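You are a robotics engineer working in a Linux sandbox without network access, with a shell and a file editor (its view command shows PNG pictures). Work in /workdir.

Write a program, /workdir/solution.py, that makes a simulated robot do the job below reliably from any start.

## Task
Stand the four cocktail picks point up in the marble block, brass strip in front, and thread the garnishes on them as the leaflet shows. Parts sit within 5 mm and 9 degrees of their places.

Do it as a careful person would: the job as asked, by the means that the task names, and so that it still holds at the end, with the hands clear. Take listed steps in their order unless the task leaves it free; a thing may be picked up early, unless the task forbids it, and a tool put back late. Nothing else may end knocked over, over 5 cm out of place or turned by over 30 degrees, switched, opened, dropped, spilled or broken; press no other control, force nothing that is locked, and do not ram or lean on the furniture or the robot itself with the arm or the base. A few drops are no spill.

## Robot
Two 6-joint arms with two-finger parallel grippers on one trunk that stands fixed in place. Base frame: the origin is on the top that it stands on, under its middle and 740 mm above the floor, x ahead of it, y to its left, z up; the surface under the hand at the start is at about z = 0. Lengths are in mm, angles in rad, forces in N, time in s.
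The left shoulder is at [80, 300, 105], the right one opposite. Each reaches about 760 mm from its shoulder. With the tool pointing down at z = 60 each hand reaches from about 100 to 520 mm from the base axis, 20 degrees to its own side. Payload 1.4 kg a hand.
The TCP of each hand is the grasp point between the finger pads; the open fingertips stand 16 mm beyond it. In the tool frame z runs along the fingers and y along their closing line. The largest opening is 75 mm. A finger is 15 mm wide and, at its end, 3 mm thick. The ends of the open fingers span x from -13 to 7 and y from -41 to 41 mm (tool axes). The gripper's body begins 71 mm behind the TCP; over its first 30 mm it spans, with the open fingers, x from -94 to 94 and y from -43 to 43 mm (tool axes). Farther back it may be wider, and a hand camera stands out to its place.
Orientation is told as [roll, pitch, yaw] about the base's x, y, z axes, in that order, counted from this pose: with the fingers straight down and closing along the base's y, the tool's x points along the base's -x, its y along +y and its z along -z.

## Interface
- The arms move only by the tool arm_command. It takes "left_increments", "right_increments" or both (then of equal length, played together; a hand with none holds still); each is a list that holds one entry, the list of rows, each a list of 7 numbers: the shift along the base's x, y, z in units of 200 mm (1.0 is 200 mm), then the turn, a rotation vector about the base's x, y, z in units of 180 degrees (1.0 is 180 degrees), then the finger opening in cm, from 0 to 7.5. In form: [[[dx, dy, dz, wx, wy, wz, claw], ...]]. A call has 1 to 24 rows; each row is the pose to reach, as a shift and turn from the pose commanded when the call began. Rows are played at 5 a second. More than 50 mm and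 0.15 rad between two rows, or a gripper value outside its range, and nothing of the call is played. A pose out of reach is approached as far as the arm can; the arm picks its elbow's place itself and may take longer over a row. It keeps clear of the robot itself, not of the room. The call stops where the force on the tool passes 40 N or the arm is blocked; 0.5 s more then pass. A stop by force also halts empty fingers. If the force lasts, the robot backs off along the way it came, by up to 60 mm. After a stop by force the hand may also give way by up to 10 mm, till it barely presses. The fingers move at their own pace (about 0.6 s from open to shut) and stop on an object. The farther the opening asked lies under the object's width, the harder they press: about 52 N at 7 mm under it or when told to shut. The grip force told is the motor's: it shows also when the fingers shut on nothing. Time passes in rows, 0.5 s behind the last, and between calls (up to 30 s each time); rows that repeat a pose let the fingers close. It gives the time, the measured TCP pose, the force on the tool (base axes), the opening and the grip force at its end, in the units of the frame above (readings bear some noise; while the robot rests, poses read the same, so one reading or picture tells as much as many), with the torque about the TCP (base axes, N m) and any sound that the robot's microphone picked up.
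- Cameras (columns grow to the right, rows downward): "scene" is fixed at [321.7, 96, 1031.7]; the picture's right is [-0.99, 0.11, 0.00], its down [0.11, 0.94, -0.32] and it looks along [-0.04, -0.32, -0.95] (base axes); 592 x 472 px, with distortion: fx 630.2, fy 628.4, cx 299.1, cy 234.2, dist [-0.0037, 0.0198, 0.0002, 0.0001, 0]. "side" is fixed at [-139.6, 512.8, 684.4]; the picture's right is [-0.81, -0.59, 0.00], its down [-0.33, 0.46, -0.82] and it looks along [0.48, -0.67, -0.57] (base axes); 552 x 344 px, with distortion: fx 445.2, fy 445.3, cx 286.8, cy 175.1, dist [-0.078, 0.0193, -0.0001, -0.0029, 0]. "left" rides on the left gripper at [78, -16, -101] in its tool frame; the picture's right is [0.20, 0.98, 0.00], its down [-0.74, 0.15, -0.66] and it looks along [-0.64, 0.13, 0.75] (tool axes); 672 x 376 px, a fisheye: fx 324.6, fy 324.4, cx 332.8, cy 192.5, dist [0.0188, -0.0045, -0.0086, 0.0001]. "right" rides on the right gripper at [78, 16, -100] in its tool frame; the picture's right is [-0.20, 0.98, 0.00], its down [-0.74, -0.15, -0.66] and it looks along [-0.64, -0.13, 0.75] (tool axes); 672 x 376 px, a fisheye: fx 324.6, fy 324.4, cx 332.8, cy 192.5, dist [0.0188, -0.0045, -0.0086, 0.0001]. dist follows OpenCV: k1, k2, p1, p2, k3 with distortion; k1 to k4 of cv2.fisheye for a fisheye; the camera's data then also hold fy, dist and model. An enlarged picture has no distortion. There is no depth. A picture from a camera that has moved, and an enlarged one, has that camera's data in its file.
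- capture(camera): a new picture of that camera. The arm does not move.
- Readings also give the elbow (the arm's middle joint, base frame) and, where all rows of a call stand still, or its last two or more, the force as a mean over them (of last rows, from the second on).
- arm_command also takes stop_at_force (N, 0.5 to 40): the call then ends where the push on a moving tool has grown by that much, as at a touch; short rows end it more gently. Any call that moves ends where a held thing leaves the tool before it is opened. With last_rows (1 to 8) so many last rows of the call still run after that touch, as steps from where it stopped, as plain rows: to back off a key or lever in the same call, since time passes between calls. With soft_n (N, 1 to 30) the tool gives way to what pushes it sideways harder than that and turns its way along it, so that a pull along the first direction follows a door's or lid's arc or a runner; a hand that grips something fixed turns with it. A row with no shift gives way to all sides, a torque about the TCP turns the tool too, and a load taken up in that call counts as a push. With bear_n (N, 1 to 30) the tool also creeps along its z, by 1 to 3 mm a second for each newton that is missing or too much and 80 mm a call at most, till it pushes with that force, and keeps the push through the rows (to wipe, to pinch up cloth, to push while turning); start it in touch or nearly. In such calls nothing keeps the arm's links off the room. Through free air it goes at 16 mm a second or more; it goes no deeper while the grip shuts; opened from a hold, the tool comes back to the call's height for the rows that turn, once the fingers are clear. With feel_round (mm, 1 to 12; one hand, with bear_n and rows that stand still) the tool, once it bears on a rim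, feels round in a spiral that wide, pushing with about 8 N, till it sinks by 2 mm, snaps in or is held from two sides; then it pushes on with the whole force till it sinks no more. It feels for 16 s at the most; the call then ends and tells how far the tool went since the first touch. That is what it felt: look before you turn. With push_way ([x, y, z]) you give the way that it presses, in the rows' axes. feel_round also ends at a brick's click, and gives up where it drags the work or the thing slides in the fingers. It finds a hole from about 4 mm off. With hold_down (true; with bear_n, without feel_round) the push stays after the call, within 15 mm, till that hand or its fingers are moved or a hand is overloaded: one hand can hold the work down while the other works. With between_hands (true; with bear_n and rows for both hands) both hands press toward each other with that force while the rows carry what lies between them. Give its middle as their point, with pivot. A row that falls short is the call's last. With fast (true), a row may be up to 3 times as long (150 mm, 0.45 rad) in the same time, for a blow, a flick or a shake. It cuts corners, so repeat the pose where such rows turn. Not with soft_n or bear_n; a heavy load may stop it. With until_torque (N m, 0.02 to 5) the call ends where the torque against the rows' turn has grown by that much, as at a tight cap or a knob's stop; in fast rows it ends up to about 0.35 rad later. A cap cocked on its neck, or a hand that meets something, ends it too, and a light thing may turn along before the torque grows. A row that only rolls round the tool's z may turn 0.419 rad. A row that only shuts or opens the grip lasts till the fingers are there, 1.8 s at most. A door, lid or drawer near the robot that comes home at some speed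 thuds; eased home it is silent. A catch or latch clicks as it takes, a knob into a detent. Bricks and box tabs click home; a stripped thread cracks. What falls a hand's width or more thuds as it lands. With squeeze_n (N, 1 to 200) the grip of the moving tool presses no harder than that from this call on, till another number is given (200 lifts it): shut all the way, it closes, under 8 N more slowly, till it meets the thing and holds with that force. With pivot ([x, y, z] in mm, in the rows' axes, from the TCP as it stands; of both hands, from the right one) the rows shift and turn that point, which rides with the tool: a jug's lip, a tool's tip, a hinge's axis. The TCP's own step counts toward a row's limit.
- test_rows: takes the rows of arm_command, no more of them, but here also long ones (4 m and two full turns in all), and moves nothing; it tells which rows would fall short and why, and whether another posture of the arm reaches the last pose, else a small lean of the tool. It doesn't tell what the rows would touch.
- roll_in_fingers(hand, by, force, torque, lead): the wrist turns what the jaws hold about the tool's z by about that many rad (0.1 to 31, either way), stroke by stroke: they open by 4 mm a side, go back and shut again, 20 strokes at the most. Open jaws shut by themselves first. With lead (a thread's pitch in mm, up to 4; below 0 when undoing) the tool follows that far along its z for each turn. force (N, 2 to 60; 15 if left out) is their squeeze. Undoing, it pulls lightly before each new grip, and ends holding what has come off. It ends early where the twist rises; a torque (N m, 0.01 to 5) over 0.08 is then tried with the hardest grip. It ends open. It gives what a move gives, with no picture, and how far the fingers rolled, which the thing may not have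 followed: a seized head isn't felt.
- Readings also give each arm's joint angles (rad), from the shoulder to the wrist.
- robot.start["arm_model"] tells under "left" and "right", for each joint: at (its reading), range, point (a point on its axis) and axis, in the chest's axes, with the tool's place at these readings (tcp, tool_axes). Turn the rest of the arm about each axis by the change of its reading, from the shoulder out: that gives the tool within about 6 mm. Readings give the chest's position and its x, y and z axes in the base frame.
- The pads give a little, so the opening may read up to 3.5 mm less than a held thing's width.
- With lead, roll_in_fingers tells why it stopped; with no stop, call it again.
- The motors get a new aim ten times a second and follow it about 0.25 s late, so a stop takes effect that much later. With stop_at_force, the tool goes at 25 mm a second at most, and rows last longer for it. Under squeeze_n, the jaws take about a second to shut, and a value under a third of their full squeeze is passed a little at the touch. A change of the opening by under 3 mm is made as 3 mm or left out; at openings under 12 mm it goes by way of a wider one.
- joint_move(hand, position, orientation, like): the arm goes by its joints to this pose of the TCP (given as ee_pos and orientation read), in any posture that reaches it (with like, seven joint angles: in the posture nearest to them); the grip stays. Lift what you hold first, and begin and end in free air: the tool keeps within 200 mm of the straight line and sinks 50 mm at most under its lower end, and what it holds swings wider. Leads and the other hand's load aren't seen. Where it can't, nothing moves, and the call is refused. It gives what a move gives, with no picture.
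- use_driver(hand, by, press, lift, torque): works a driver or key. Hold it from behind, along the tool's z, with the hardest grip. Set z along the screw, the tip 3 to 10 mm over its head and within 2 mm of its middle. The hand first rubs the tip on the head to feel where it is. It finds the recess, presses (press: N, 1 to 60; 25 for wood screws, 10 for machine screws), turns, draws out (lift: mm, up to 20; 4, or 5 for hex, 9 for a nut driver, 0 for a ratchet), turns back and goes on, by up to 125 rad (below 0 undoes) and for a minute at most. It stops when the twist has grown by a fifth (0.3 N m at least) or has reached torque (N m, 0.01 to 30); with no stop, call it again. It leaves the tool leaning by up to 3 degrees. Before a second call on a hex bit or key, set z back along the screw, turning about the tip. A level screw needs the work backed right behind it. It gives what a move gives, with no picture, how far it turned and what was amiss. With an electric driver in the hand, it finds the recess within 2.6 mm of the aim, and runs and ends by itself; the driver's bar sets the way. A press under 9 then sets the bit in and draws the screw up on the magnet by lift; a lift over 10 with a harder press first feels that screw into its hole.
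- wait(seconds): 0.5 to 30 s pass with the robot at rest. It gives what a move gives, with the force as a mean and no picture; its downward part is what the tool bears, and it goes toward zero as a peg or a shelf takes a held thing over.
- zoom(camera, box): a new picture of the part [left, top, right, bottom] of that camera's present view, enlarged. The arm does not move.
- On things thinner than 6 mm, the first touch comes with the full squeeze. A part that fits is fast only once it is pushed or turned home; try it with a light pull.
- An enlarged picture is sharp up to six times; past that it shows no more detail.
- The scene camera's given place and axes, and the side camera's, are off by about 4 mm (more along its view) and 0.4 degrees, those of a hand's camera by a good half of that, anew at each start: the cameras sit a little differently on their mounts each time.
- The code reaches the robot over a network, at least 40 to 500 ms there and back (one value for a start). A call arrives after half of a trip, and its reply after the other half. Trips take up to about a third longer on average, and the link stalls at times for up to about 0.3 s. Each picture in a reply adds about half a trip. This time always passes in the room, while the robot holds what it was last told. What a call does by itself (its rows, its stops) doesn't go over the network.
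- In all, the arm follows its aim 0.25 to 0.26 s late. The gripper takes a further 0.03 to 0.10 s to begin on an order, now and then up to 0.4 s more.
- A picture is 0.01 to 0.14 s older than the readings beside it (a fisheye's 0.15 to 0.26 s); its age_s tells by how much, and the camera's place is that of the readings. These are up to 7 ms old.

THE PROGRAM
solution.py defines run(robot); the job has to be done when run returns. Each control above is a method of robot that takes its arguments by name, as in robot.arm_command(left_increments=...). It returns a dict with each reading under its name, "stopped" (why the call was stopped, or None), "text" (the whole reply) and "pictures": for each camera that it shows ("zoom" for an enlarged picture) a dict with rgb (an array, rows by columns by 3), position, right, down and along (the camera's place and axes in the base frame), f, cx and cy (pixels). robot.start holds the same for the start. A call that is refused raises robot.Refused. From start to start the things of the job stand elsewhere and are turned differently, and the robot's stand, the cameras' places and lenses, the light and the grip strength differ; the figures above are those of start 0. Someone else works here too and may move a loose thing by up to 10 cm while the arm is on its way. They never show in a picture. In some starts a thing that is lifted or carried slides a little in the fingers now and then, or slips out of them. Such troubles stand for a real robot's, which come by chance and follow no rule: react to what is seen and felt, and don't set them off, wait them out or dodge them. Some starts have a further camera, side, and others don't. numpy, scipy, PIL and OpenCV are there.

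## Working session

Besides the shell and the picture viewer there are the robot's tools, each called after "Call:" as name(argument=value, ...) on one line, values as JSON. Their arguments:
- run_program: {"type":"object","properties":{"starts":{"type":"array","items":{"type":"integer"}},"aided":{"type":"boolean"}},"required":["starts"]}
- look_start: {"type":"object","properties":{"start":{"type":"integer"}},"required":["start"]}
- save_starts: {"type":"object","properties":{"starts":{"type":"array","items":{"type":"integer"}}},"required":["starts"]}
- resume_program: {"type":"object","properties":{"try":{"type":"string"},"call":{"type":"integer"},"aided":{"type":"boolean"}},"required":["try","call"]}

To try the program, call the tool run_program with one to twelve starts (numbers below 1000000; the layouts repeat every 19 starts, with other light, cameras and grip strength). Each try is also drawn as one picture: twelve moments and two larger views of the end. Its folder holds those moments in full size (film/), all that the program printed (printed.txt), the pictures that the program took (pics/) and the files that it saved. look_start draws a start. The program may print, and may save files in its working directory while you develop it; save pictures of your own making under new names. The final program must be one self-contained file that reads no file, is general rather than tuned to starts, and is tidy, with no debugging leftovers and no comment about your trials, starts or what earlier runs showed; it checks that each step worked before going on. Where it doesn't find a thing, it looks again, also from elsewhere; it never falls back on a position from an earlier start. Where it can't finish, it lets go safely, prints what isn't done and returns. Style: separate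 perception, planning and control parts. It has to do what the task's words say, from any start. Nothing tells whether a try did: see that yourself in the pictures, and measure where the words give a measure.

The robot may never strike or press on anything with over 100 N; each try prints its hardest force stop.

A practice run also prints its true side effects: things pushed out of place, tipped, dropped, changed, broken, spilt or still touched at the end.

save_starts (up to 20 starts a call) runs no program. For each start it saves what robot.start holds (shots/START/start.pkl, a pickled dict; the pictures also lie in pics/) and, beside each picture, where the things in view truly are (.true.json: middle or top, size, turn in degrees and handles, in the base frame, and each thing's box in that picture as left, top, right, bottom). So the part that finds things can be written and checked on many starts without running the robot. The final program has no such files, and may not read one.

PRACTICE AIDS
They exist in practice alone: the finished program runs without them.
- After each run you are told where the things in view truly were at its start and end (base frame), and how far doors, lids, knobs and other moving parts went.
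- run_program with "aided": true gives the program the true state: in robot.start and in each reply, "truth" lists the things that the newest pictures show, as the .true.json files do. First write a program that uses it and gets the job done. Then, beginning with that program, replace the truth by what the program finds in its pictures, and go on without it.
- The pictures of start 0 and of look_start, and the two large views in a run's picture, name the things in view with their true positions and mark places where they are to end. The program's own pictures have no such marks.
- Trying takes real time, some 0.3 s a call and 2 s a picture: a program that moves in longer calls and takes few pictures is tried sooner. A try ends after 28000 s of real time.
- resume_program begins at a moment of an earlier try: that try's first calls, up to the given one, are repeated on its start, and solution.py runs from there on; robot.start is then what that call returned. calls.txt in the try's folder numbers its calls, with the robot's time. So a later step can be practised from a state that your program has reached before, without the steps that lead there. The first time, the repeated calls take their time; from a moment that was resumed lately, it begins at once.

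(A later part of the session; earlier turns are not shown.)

View /workdir/v/ends039.png

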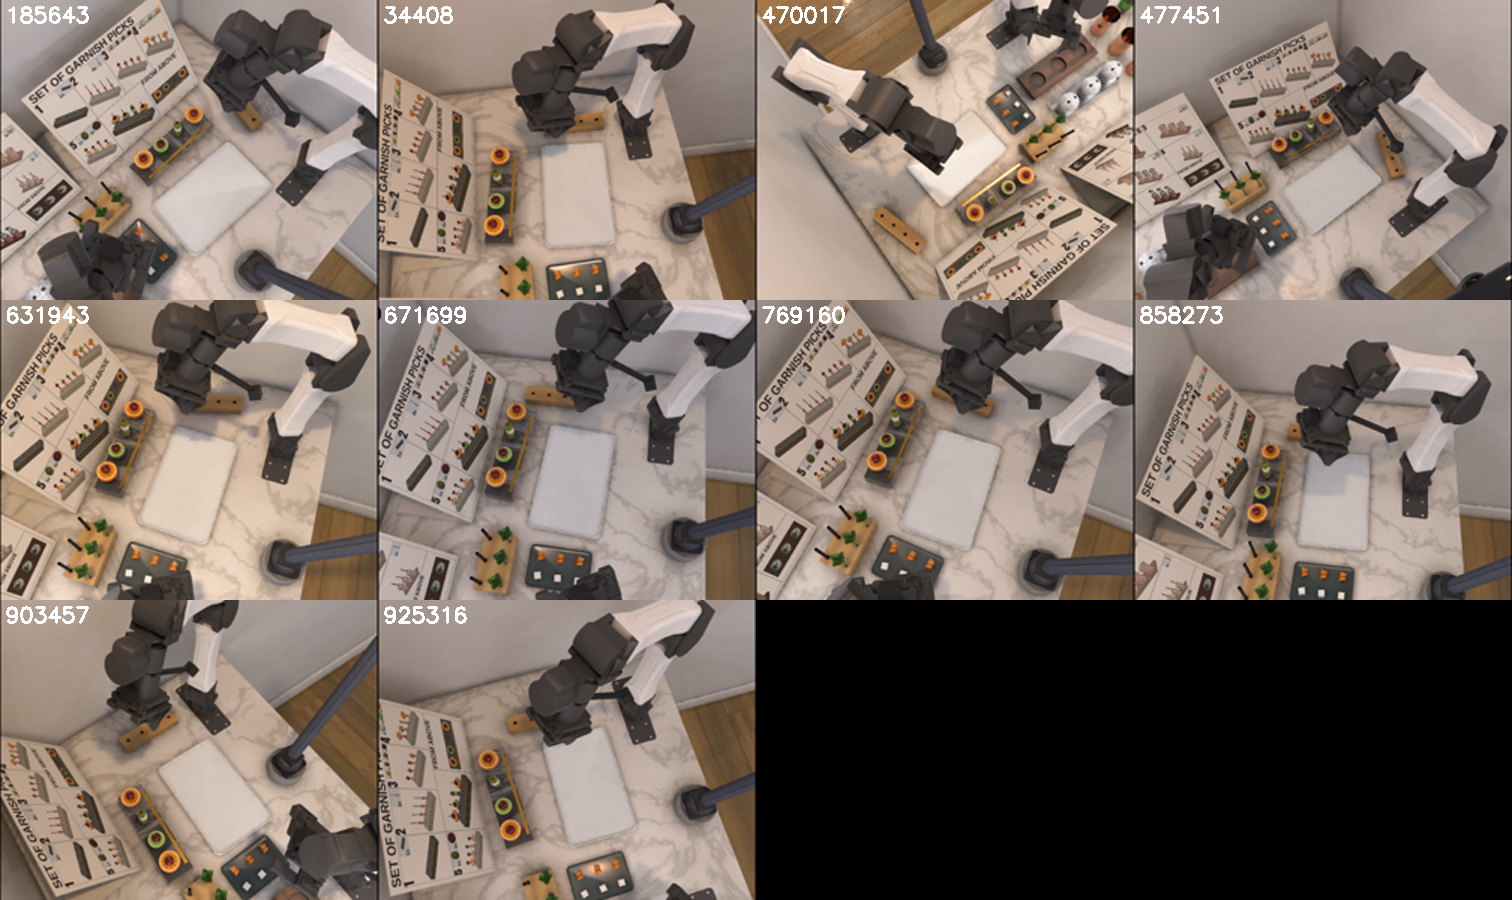

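View /workdir/v/setbacks.png

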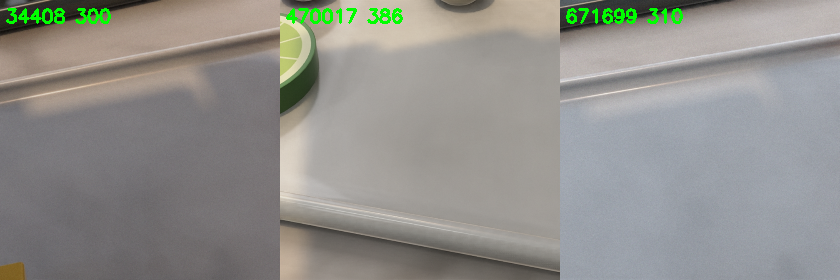

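```bash
cd /workdir && head -3 runs/039_start858273/calls.txt | cut -c1-250; for d in runs/039_*; do echo "$d $(grep -ciE 'left the|slip|thud|stopp|blocked' $d/calls.txt)"; done; grep -iE 'left the|slip|thud|stopp|blocked' runs/039_*/calls.txt | cut -c1-200 | head; ls runs/039_start858273/pics | awk -F_ '$1>=165 && $1<=210' | grep png | tr '\n' ' '; grep -n "def \|^class " solution.py | sed -n '95,175p'
```

```text
1 1.4 s arm_command
2 3.3 s arm_command
3 3.3 s capture
runs/039_start185643 0
runs/039_start34408 0
runs/039_start470017 0
runs/039_start477451 0
runs/039_start631943 0
runs/039_start671699 0
runs/039_start769160 0
runs/039_start858273 0
runs/039_start903457 0
runs/039_start925316 0
167_zoom.png 168_zoom.png 174_zoom.png 175_zoom.png 178_zoom.png 179_zoom.png 182_zoom.png 183_zoom.png 188_zoom.png 189_zoom.png 192_zoom.png 193_zoom.png 196_zoom.png 197_zoom.png 203_zoom.png 204_zoom.png 206_zoom.png 207_zoom.png 788:def colour_of(thing, views):
798:def has_its_colour(thing, views):
806:def is_there(thing, support, views):
811:def overlaps(thing, others):
817:def bore_shade(thing, views):
828:def find_lie(thing, views, others):
843:class Survey:
849:    def __init__(self, views):
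855:    def sharpness(view, points):
860:    def best_views(self, point, count=6):
864:    def views_round(self, thing, others, count=5):
871:    def level(self, z):
882:    def guesses(self, shape, z):
903:    def check(self, thing, known):
910:    def find(self, shape, z, count=1, known=(), fit=measure, top=None):
929:class Scene:
932:    def __init__(self):
937:    def things(self, without=None):
941:    def is_stray(self, thing):
944:    def take_out(self, thing):
948:    def missing(self):
953:    def hole(self, seat):
956:    def seated_pick(self, seat):
959:    def goal(self, seat):
964:    def mouth(self, seat):
968:    def take_in(self, survey):
982:    def _find_stacks(self, survey):
991:    def _find_picks(self, survey):
996:    def _lacking(self, shape):
999:    def _find_laid_out(self, survey, table):
1008:    def _find_strays(self, survey, table):
1015:class Eye:
1020:    def __init__(self, robot, arm):
1024:    def look(self, points=None):
1035:    def locate(self, view):
1040:    def correct(self, view, pose):
1045:    def orient(self, view, landmark, others, first_search=0):
1058:    def _box(self, points):
1091:def upright_holds(shape):
1099:def open_heading(place):
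1104:def grip_width(shape):
1108:def free_opening(shape):
1114:def hand_distance(tool, opening, points, most):
1124:class Planner:
1127:    def __init__(self, calibration):
1131:    def slack(self, postures):
1136:    def raised(self, pose, z):
1149:    def way_up(self, pose, z):
1153:    def survey_poses(self, lowest, veer):
1159:    def parking_pose(self):
1162:    def lookout_pose(self, post, place):
1166:    def surroundings(self, thing, others, heading):
1175:    def room(self, posture, opening, surroundings):
1193:    def best_spin(self, thing, hold, rise, surroundings):
1213:    def taking(self, thing, goal, rise, others):
1226:    def setting(self, held, goal, rise, others):
1231:    def returning(self, held, source, others):
1245:    def stances(self, thing, heading, floor, others):
1270:    def righting(self, thing, holder, others):
1294:class Arm:
1301:    def __init__(self, robot, side):
1310:    def joints(self):
1314:    def tool(self):
1317:    def _read_pose(self, reply):
1321:    def _read(self, reply):
1327:    def _play_rows(self, aims, **options):
1343:    def _follow(self, postures, **options):
1358:    def _lines(self, start, poses, step):
1372:    def _arc(self, start, pose):
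1384:    def travel(self, first, *further):
1390:    def glide(self, *poses, step=12.0, **options):
1394:    def _levers(self, point):
1399:    def _correction(self, point, place, by_dipping):
1408:    def off_line(self, point, place):
1412:    def settle(self, point, place, tolerance, by_dipping=False):
1429:    def _relaxed(self):
1433:    def dip(self, point, z):
1441:    def holds(self, width):
1445:    def spread(self, opening):
1451:    def fingers(self, opening):
1465:class Job:
```

```bash
cd /workdir && cat > t92.py <<'E'
import cv2,glob,numpy as np
def rows(cases,name,n=9,s=200):
    out=[]
    for st,a,b in cases:
        Z=sorted([f for f in glob.glob(f'runs/039_start{st}/pics/*_zoom.png') if a<=int(f.split('/')[-1].split('_')[0])<=b],key=lambda f:int(f.split('/')[-1].split('_')[0]))
        for k in (0,1):
            r=[]
            for f in Z[k::2]:
                im=cv2.resize(cv2.imread(f)[::-1,::-1],(s,s),interpolation=cv2.INTER_AREA); cv2.putText(im,f'{st} '+f.split('/')[-1][:3],(3,14),0,.45,(0,255,0),1); r.append(im)
            out.append(np.hstack(r+[0*r[0]]*(n-len(r))))
    cv2.imwrite(name,np.vstack(out))
rows([(470017,142,172),(671699,105,137),(858273,167,207),(925316,131,166)],'v/retries039.png')
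rows([(34408,395,412),(903457,332,349),(903457,367,383),(925316,543,561)],'v/fives039.png',5,180)
E
python3 t92.py; sed -n '1465,1767p' solution.py
```

```text
class Job:
    """Sets the parts one by one, and looks anew at everything after any setback."""

    ATTEMPTS = 6  # for each part
    PICK_SQUEEZE, FOOD_SQUEEZE = 30, 1  # N
    APPROACH, HOVER, ENTRY = 30.0, 12.0, -10.0  # heights of a part's foot over the mouth of its seat
    RELEASE = 4.5  # and over its place

    def __init__(self, robot):
        self.arm, self.setbacks = Arm(robot, "right"), (Setback, robot.Refused)
        self.calibration = self.arm.calibration
        self.eye, self.lookout = Eye(robot, self.arm), Eye(robot, Arm(robot, "left"))
        self.planner, self.scene = Planner(self.calibration), Scene()
        self.held = self.source = None  # the thing in the fingers, in the tool's frame, and where it came from
        self.calibrated = False

    def work(self):
        failures = 0
        while self.scene.missing() and failures < self.ATTEMPTS:
            try:
                self.survey(*OUTLOOKS[max(failures - 1, 0) % len(OUTLOOKS)])
                for seat, shape in self.scene.missing():
                    self.fetch(seat, shape)
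                    self.put(seat, shape)
                    failures = 0
            except self.setbacks as setback:
                print(f"Setback: {setback}")
                failures += 1

    def withdraw(self):
        """Sets down what is still held and takes the hand clear of the work."""
        for step in (self.put_back, self.park):
            try:
                step()
            except self.setbacks as setback:
                print(f"While withdrawing: {setback}")

    # ---- getting about

    def holding(self):
        """Whether the thing that was taken is still in the fingers. If it has left them, they open."""
        if self.held is not None and not self.arm.holds(grip_width(self.held.shape)):
            print(f"The {self.held.shape.name} has left the fingers")
            self.let_go()
        return self.held is not None

    def check_hold(self):
        if not self.holding():
            raise Setback("the part is no longer in the fingers")

    def clear_height(self, axes=FINGERS_DOWN):
        """The TCP's height at which the hand, in these axes, and its load pass over everything."""
        hang = 0.0 if self.held is None else length(self.held.pose.p)
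        return CLEAR_HEIGHT + max(hang, 20.0, -hand_corners(Pose(0 * UP, axes), 0)[:, 2].min())

    def rise(self):
        if not self.arm.glide(*self.planner.way_up(self.arm.tool, self.clear_height(self.arm.tool.R)), step=20):
            raise Setback("the arm was stopped on its way up")

    def go_over(self, pose):
        self.rise()
        self.arm.travel(*self.planner.way_up(pose, self.clear_height(pose.R))[::-1], pose)

    def park(self):
        self.rise()
        self.arm.travel(self.planner.parking_pose())

    # ---- looking

    def survey(self, veer, post_shift):
        """Takes the hand camera round the work area, and finds everything in its pictures."""
        holding = self.holding()
        self.rise()
        if not holding:
            self.arm.claw = 14
        views = []
        for pose in self.planner.survey_poses(self.clear_height(), veer):
            self.arm.travel(pose)
            views.append(self.eye.look())
        if not self.calibrated:
            for view in views:
                self.calibration.add(view)
            self.calibrated = self.calibration.adjust() > 500
        for view in views:
            self.eye.locate(view)
        self.scene.take_in(Survey(views))
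        self.post_lookout(LOOKOUT + post_shift)

    def post_lookout(self, post):
        """Brings the left hand's camera to the post, and learns from what it sees where it truly stands."""
        lookout, block, planner = self.lookout, self.scene.block, Planner(self.lookout.calibration)
        lookout.arm.glide(*planner.way_up(lookout.arm.tool, post[2]), step=20)
        lookout.arm.travel(planner.lookout_pose(post, block.pose.p))
        others = [*self.scene.things(without=block), *hand_things(self.arm.tool, self.arm.opening)]
        view = lookout.look()
        pose = self.calibration.resect(view)
        if pose is None:
            lookout.orient(view, block, others, first_search=3)
        else:
            lookout.correct(view, pose)
        lookout.orient(lookout.look(corners(block)), block, others, first_search=1)

    def remeasure(self, thing, level, height, others, lean=0.005):
        """Measures the thing in a fresh picture, allowing for so much doubt about its pose."""
        points = corners(thing)
        if thing.shape is PICK:
            points[:, 2] = points[:, 2].clip(20, 90)
        views = [self.eye.look(points)]
        thing, support = measure(loosened(thing, level, height, 0.03, lean), views, others)
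        if not is_there(thing, support, views):
            raise Setback(f"the {thing.shape.name} is not seen where it should be")
        return thing

    def inspect(self, thing):
        """Finds how a garnish lies, by enlarged pictures from several sides."""
        others, views = self.scene.things(without=thing), []
        for view in self.scene.survey.views_round(thing, others):
            self.go_over(view.tool)
            views.append(self.eye.look(corners(thing)))
        thing, support = find_lie(thing, views, others)
        if support < SEEN:
            raise Setback(f"the stray {thing.shape.name} is not seen where it should be")
        return thing

    def check_seat(self, seat):
        """Measures the held thing and its seat with both hand cameras. Tells where the seat is for the arm."""
        self.check_hold()
        scene, stack, hole = self.scene, self.scene.stacks[seat], self.scene.hole(seat)
        held = loosened(self.held._replace(pose=self.arm.tool @ self.held.pose), 0.5, 0, 0.01, 0.005)
        if stack:
            base, others = loosened(scene.seated_pick(seat), 0.8, 0.6, 0, 0.03), [scene.block, *stack[1:]]
            near = self.eye.look(held.pose.p + np.outer([40, -60], UP))
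        else:
            base, others = loosened(Thing(BLOCK, scene.block.pose), 0.3, 0.3, 0.002, 0.001), []
            near = self.eye.look(np.array([held.pose.p + 55 * UP, hole - 10 * UP]))
        side = self.lookout.look(np.array([held.pose.p + (30 if stack else 50) * UP, hole - 10 * UP]))
        self.lookout.orient(side, scene.block, [held, *near.screens, *sum(scene.stacks, [])])
        for shift, lean, guesses in ((2.0, 0.08, 3), (4.0, 0.35, 30)):
            pair = Pairing(slid(held, shift, lean), base, near, side, others)
            if pair.observe(pair.HELD, pair.NEAR, guesses):
                break
        else:
            self.put_back()
            raise Setback(f"the {held.shape.name} is not seen in the fingers")
        pair.observe(pair.HELD, pair.SIDE)
        pair.observe(pair.SEAT, pair.SIDE)
        if not pair.observe(pair.SEAT, pair.NEAR, least=HALF_SEEN):
            raise Setback(f"the {base.shape.name} is not seen where it should be")
        held, base = (pair.expected(thing, pair.NEAR) for thing in (pair.HELD, pair.SEAT))
        self.held = held._replace(pose=self.arm.tool.inverse() @ held.pose)
        mouth = base.pose.outward(PICK_LENGTH * UP if stack else scene.block.pose.inward(hole))
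        return Target(mouth, scene.goal(seat).p + pair.offset)

    # ---- taking a part

    def fetch(self, seat, shape):
        """Takes the farthest loose thing of this shape that there is a grip for, unless one is held already."""
        if self.holding() and self.held.shape.name == shape.name:
            return
        self.put_back()
        scene = self.scene
        alike = [thing for thing in scene.loose if thing.shape is shape]
        for thing in sorted(alike, key=lambda thing: -length(thing.pose.p - self.planner.base)):
            if scene.is_stray(thing):
                scene.take_out(thing)
                return self.retrieve(thing, seat)
            plan = self.planner.taking(thing, scene.goal(seat), self.stroke(seat), scene.things(without=thing))
            if plan is not None:
                scene.take_out(thing)
                return self.take(*plan)
        raise Setback(f"no {shape.name} is seen that can be gripped")

    def retrieve(self, thing, seat):
        """Takes a garnish that may have fallen. If it lies on its side or in a tight place, it is first stood up."""
        scene, shape, others = self.scene, thing.shape, self.scene.things()
        for _ in range(4):
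            thing = self.inspect(thing)
            if thing.pose.axis[2] > np.cos(35 * DEG):
                plan = self.planner.taking(thing, scene.goal(seat), self.stroke(seat), others)
                if plan is not None:
                    return self.take(*plan)
            plan = scene.holder and self.planner.righting(thing, scene.holder, others)
            if plan is None:
                break
            grip, rest = plan
            heading = turn(grip.yaw * UP)
            lying = centred(shape.tumbled(heading.T @ thing.pose.R), middle_of(thing), heading)
            self.take(lying, grip.inverse() @ lying.pose)
            self.lower(rest)
            self.let_go()
            thing = centred(shape, rest.outward(PAD_MIDDLE) - 4 * UP)
        raise Setback(f"the stray {shape.name} could not be stood up")

    def take(self, thing, hold):
        """Closes in on the thing by two fresh looks, grips it and lifts it."""
        arm, shape, others = self.arm, thing.shape, self.scene.things()
        self.rise()
        arm.spread(free_opening(shape))
        way = self.planner.way_up(thing.pose @ hold.inverse(), (thing.pose @ hold.inverse()).p[2] + 45)
        self.go_over(way[-1])
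        thing = self.remeasure(thing, 2.0, 1.2, others)
        arm.squeeze = self.PICK_SQUEEZE if shape is PICK else self.FOOD_SQUEEZE
        arm.glide((thing.pose @ hold.inverse()).shifted(5 * UP))
        thing = self.remeasure(thing, 0.5, 0.4, others)
        arm.settle(FINGER_CORNER, (thing.pose @ hold.inverse()).outward(FINGER_CORNER), 1.0)
        arm.fingers(0)
        if not arm.holds(grip_width(shape)):
            arm.fingers(free_opening(shape))
            raise Setback(f"the fingers did not close on the {shape.name}")
        self.held, self.source = as_gripped(thing, arm.tool, arm.opening), Source(thing.pose.p, arm.tool.R)
        arm.glide(arm.tool.shifted(LIFT * UP))
        self.check_hold()

    def put_back(self):
        """Stands the held thing, if there is one, where it was taken."""
        if not self.holding():
            return
        tool = self.planner.returning(self.held, self.source, self.scene.things())
        for ahead in (0, 3, -3):
            if self.lower(tool.shifted(ahead * turn(tool.yaw * UP)[:, 0])):
                break
        self.let_go()

    def lower(self, tool):
        """Brings the held thing gently down with the tool in this pose. Tells whether it got there."""
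        arm, foot = self.arm, self.held.pose.p
        self.go_over(self.planner.raised(tool, tool.p[2] + LIFT))
        arm.settle(foot, tool.outward(foot) + LIFT * UP, 1.0)
        arm.glide(tool, stop_at_force=12)
        return arm.tool.p[2] < tool.p[2] + 8

    def let_go(self):
        self.arm.fingers(free_opening(self.held.shape))
        self.held = None

    # ---- setting a part

    def stroke(self, seat):
        """How far a part goes straight down to its place."""
        return (self.scene.mouth(seat) - self.scene.goal(seat).p)[2] + self.APPROACH

    def carrying(self, axes, place):
        """The tool's pose that has the held thing in these axes with its foot at the place."""
        return Pose(place, axes) @ self.held.pose.inverse()

    def put(self, seat, shape):
        """Sets the held thing, lets go, and looks whether it sits in its place."""
        scene = self.scene
        for attempt in range(4):
            pose = self.planner.setting(self.held, scene.goal(seat), self.stroke(seat), scene.things())
            if pose is None:
                self.put_back()
                raise Setback(f"the {shape.name} could not be set as it was held")
            if self.insert(seat, pose.R, self.HOVER + 2 * attempt):
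                self.let_go()
                seated = self.remeasure(Thing(shape, scene.goal(seat)), 2.0, 1.5, scene.things(), 0.04)
                scene.stacks[seat].append(seated)
                return
            self.check_hold()
        if shape is not PICK:
            self.put_back()
        raise Setback(f"the {shape.name} did not go in")

    def line_up(self, seat, mouth):
        """Gets the hovering thing in line with the mouth by fresh looks. Gives the mouth, or None if it isn't."""
        arm, tolerance = self.arm, 0.45 if self.held.shape is PICK else 0.7
        for _ in range(5):
            arm.settle(self.held.pose.p, mouth, 0.7, by_dipping=True)
            mouth = self.check_seat(seat).mouth
            foot = self.held.pose.p
            if arm.tool.outward(foot)[2] < mouth[2] + self.HOVER / 3:
                break
            if arm.off_line(foot, mouth) < 1.3 and arm.settle(foot, mouth, tolerance, by_dipping=True):
                return mouth
        return None

    def insert(self, seat, axes, hover):
        """Lines the held thing up this high over its seat and brings it down. Tells whether it went in."""
        arm, axis = self.arm, self.held.pose.axis
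        self.go_over(self.carrying(axes, self.scene.mouth(seat) + self.APPROACH * UP))
        mouth = self.check_seat(seat).mouth
        if axis @ self.held.pose.axis < np.cos(5 * DEG):
            return False
        arm.glide(self.carrying(axes, mouth + hover * UP))
        mouth = self.line_up(seat, mouth)
        if mouth is None:
            return False
        arm.dip(self.held.pose.p, mouth[2] + self.ENTRY)
        mouth, goal = self.check_seat(seat)
        foot = arm.tool.outward(self.held.pose.p)
        if foot[2] > mouth[2] + self.ENTRY / 2 or length((foot - mouth)[:2]) > MOUTH_RADIUS:
            return False
        home = arm.tool.shifted(goal + self.RELEASE * UP - foot)
        arm.glide(home, step=8, stop_at_force=12)
        return length(arm.tool.p - home.p) < 8


def run(robot):
    job = Job(robot)
    job.work()
    job.withdraw()
    for seat, shape in job.scene.missing():
        print(f"Not done: the {shape.name} at seat {seat + 1}")
```

View /workdir/v/retries039.png

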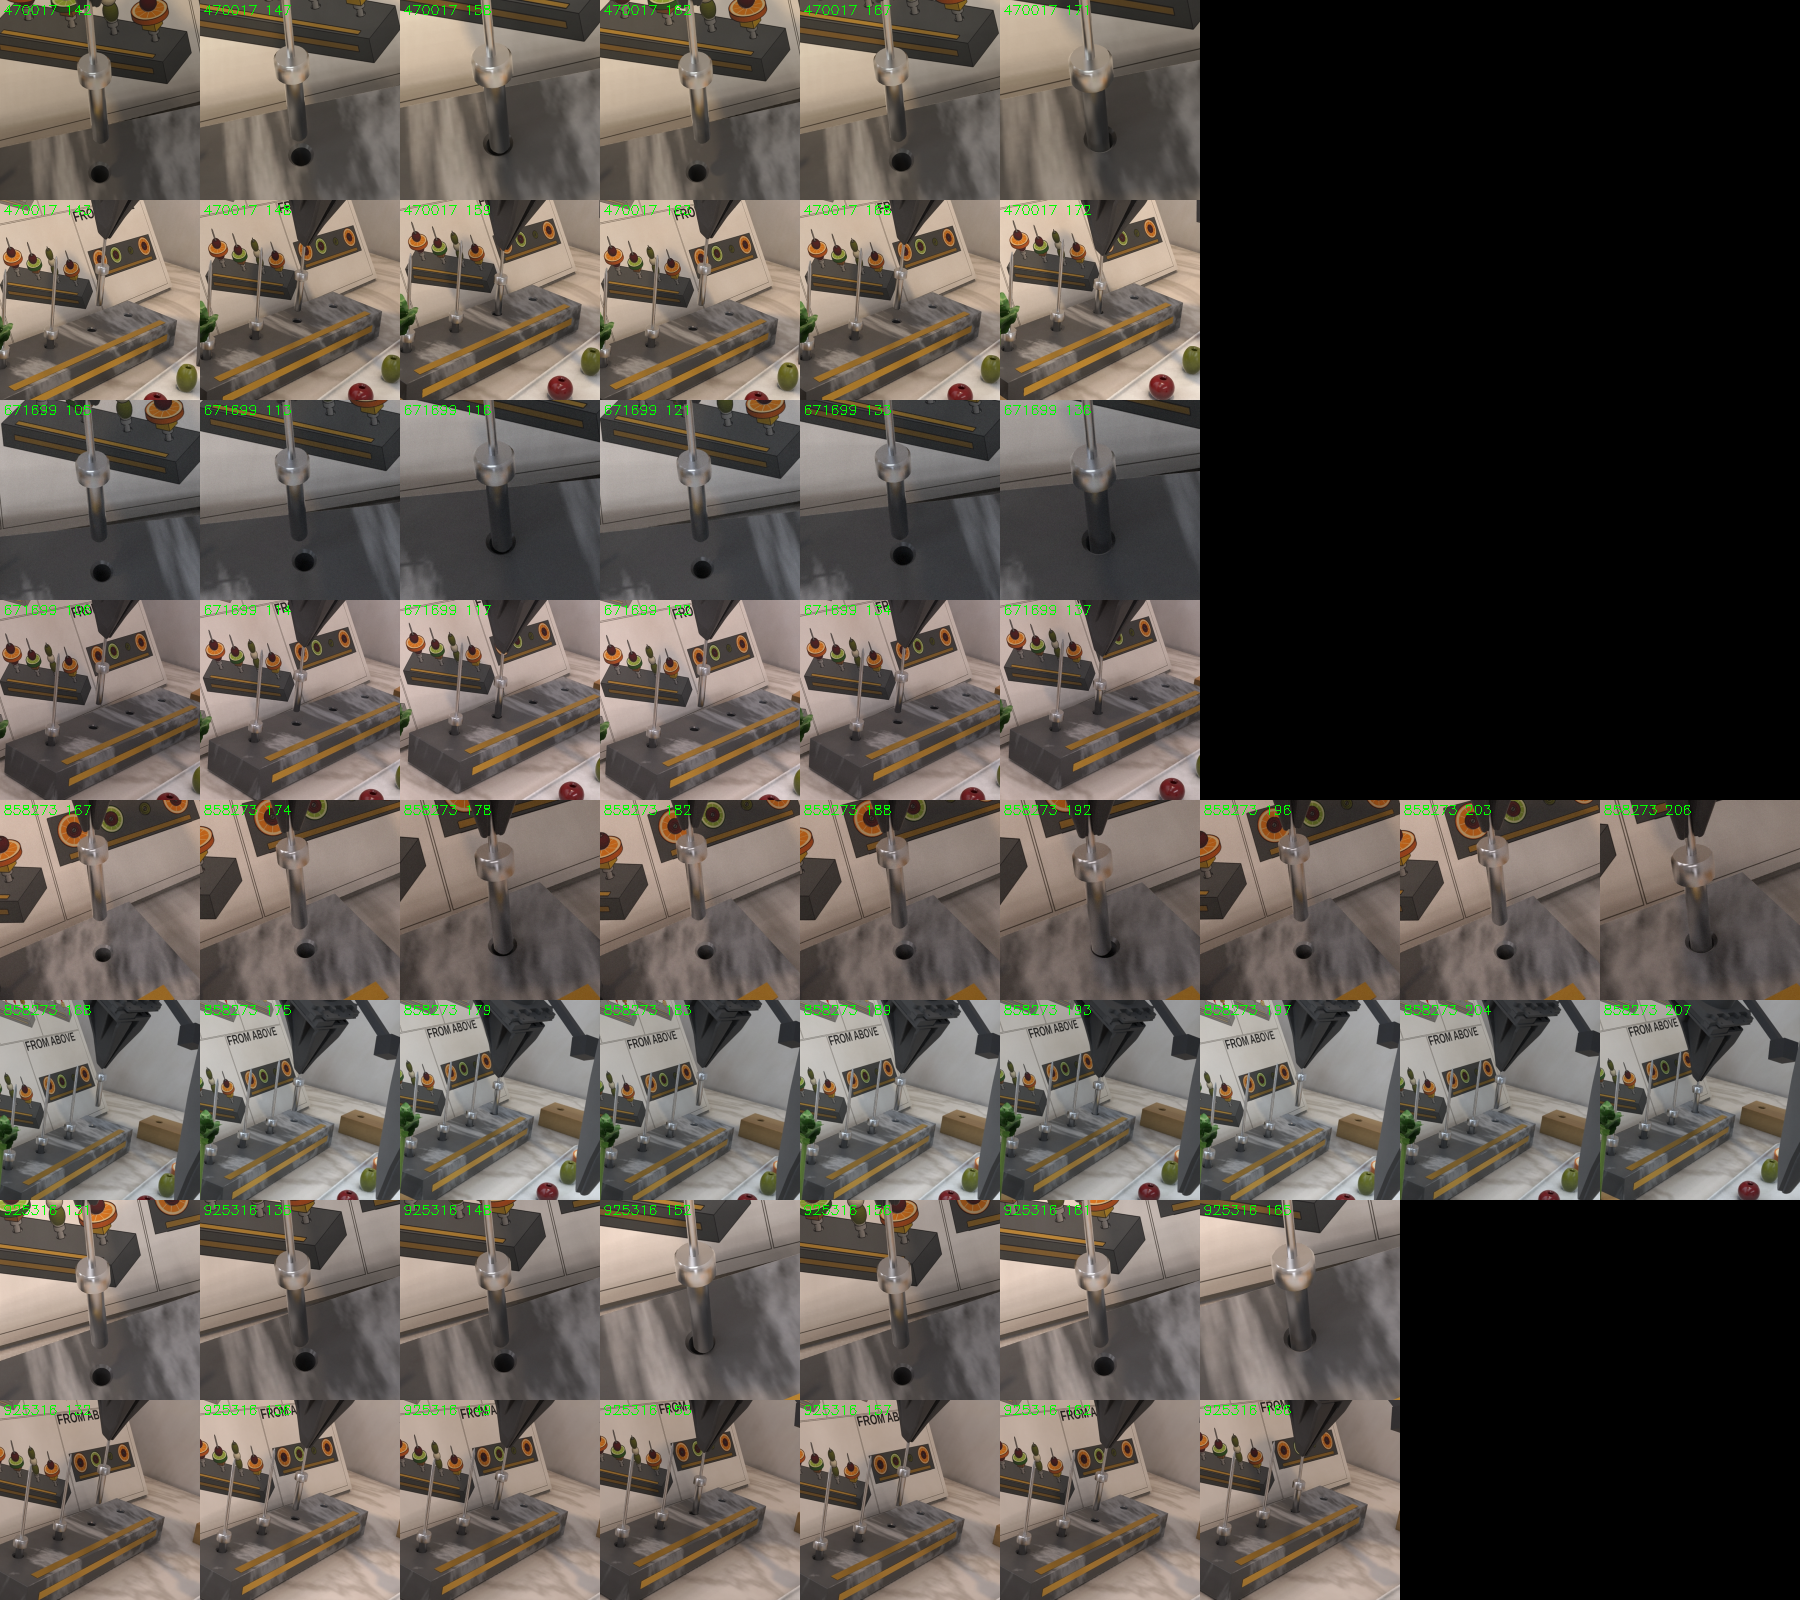

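View /workdir/v/fives039.png

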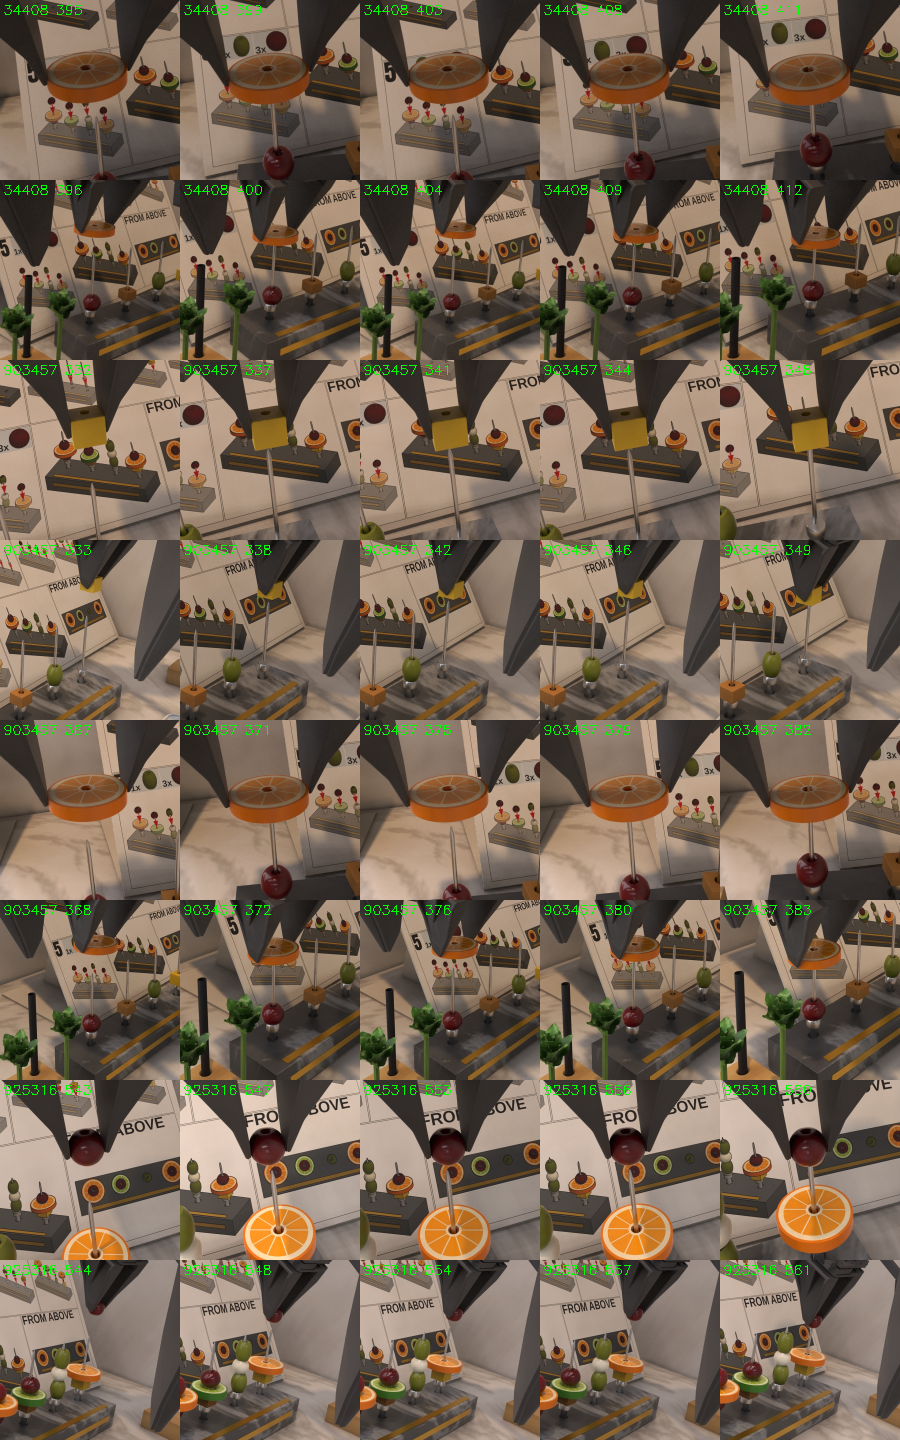

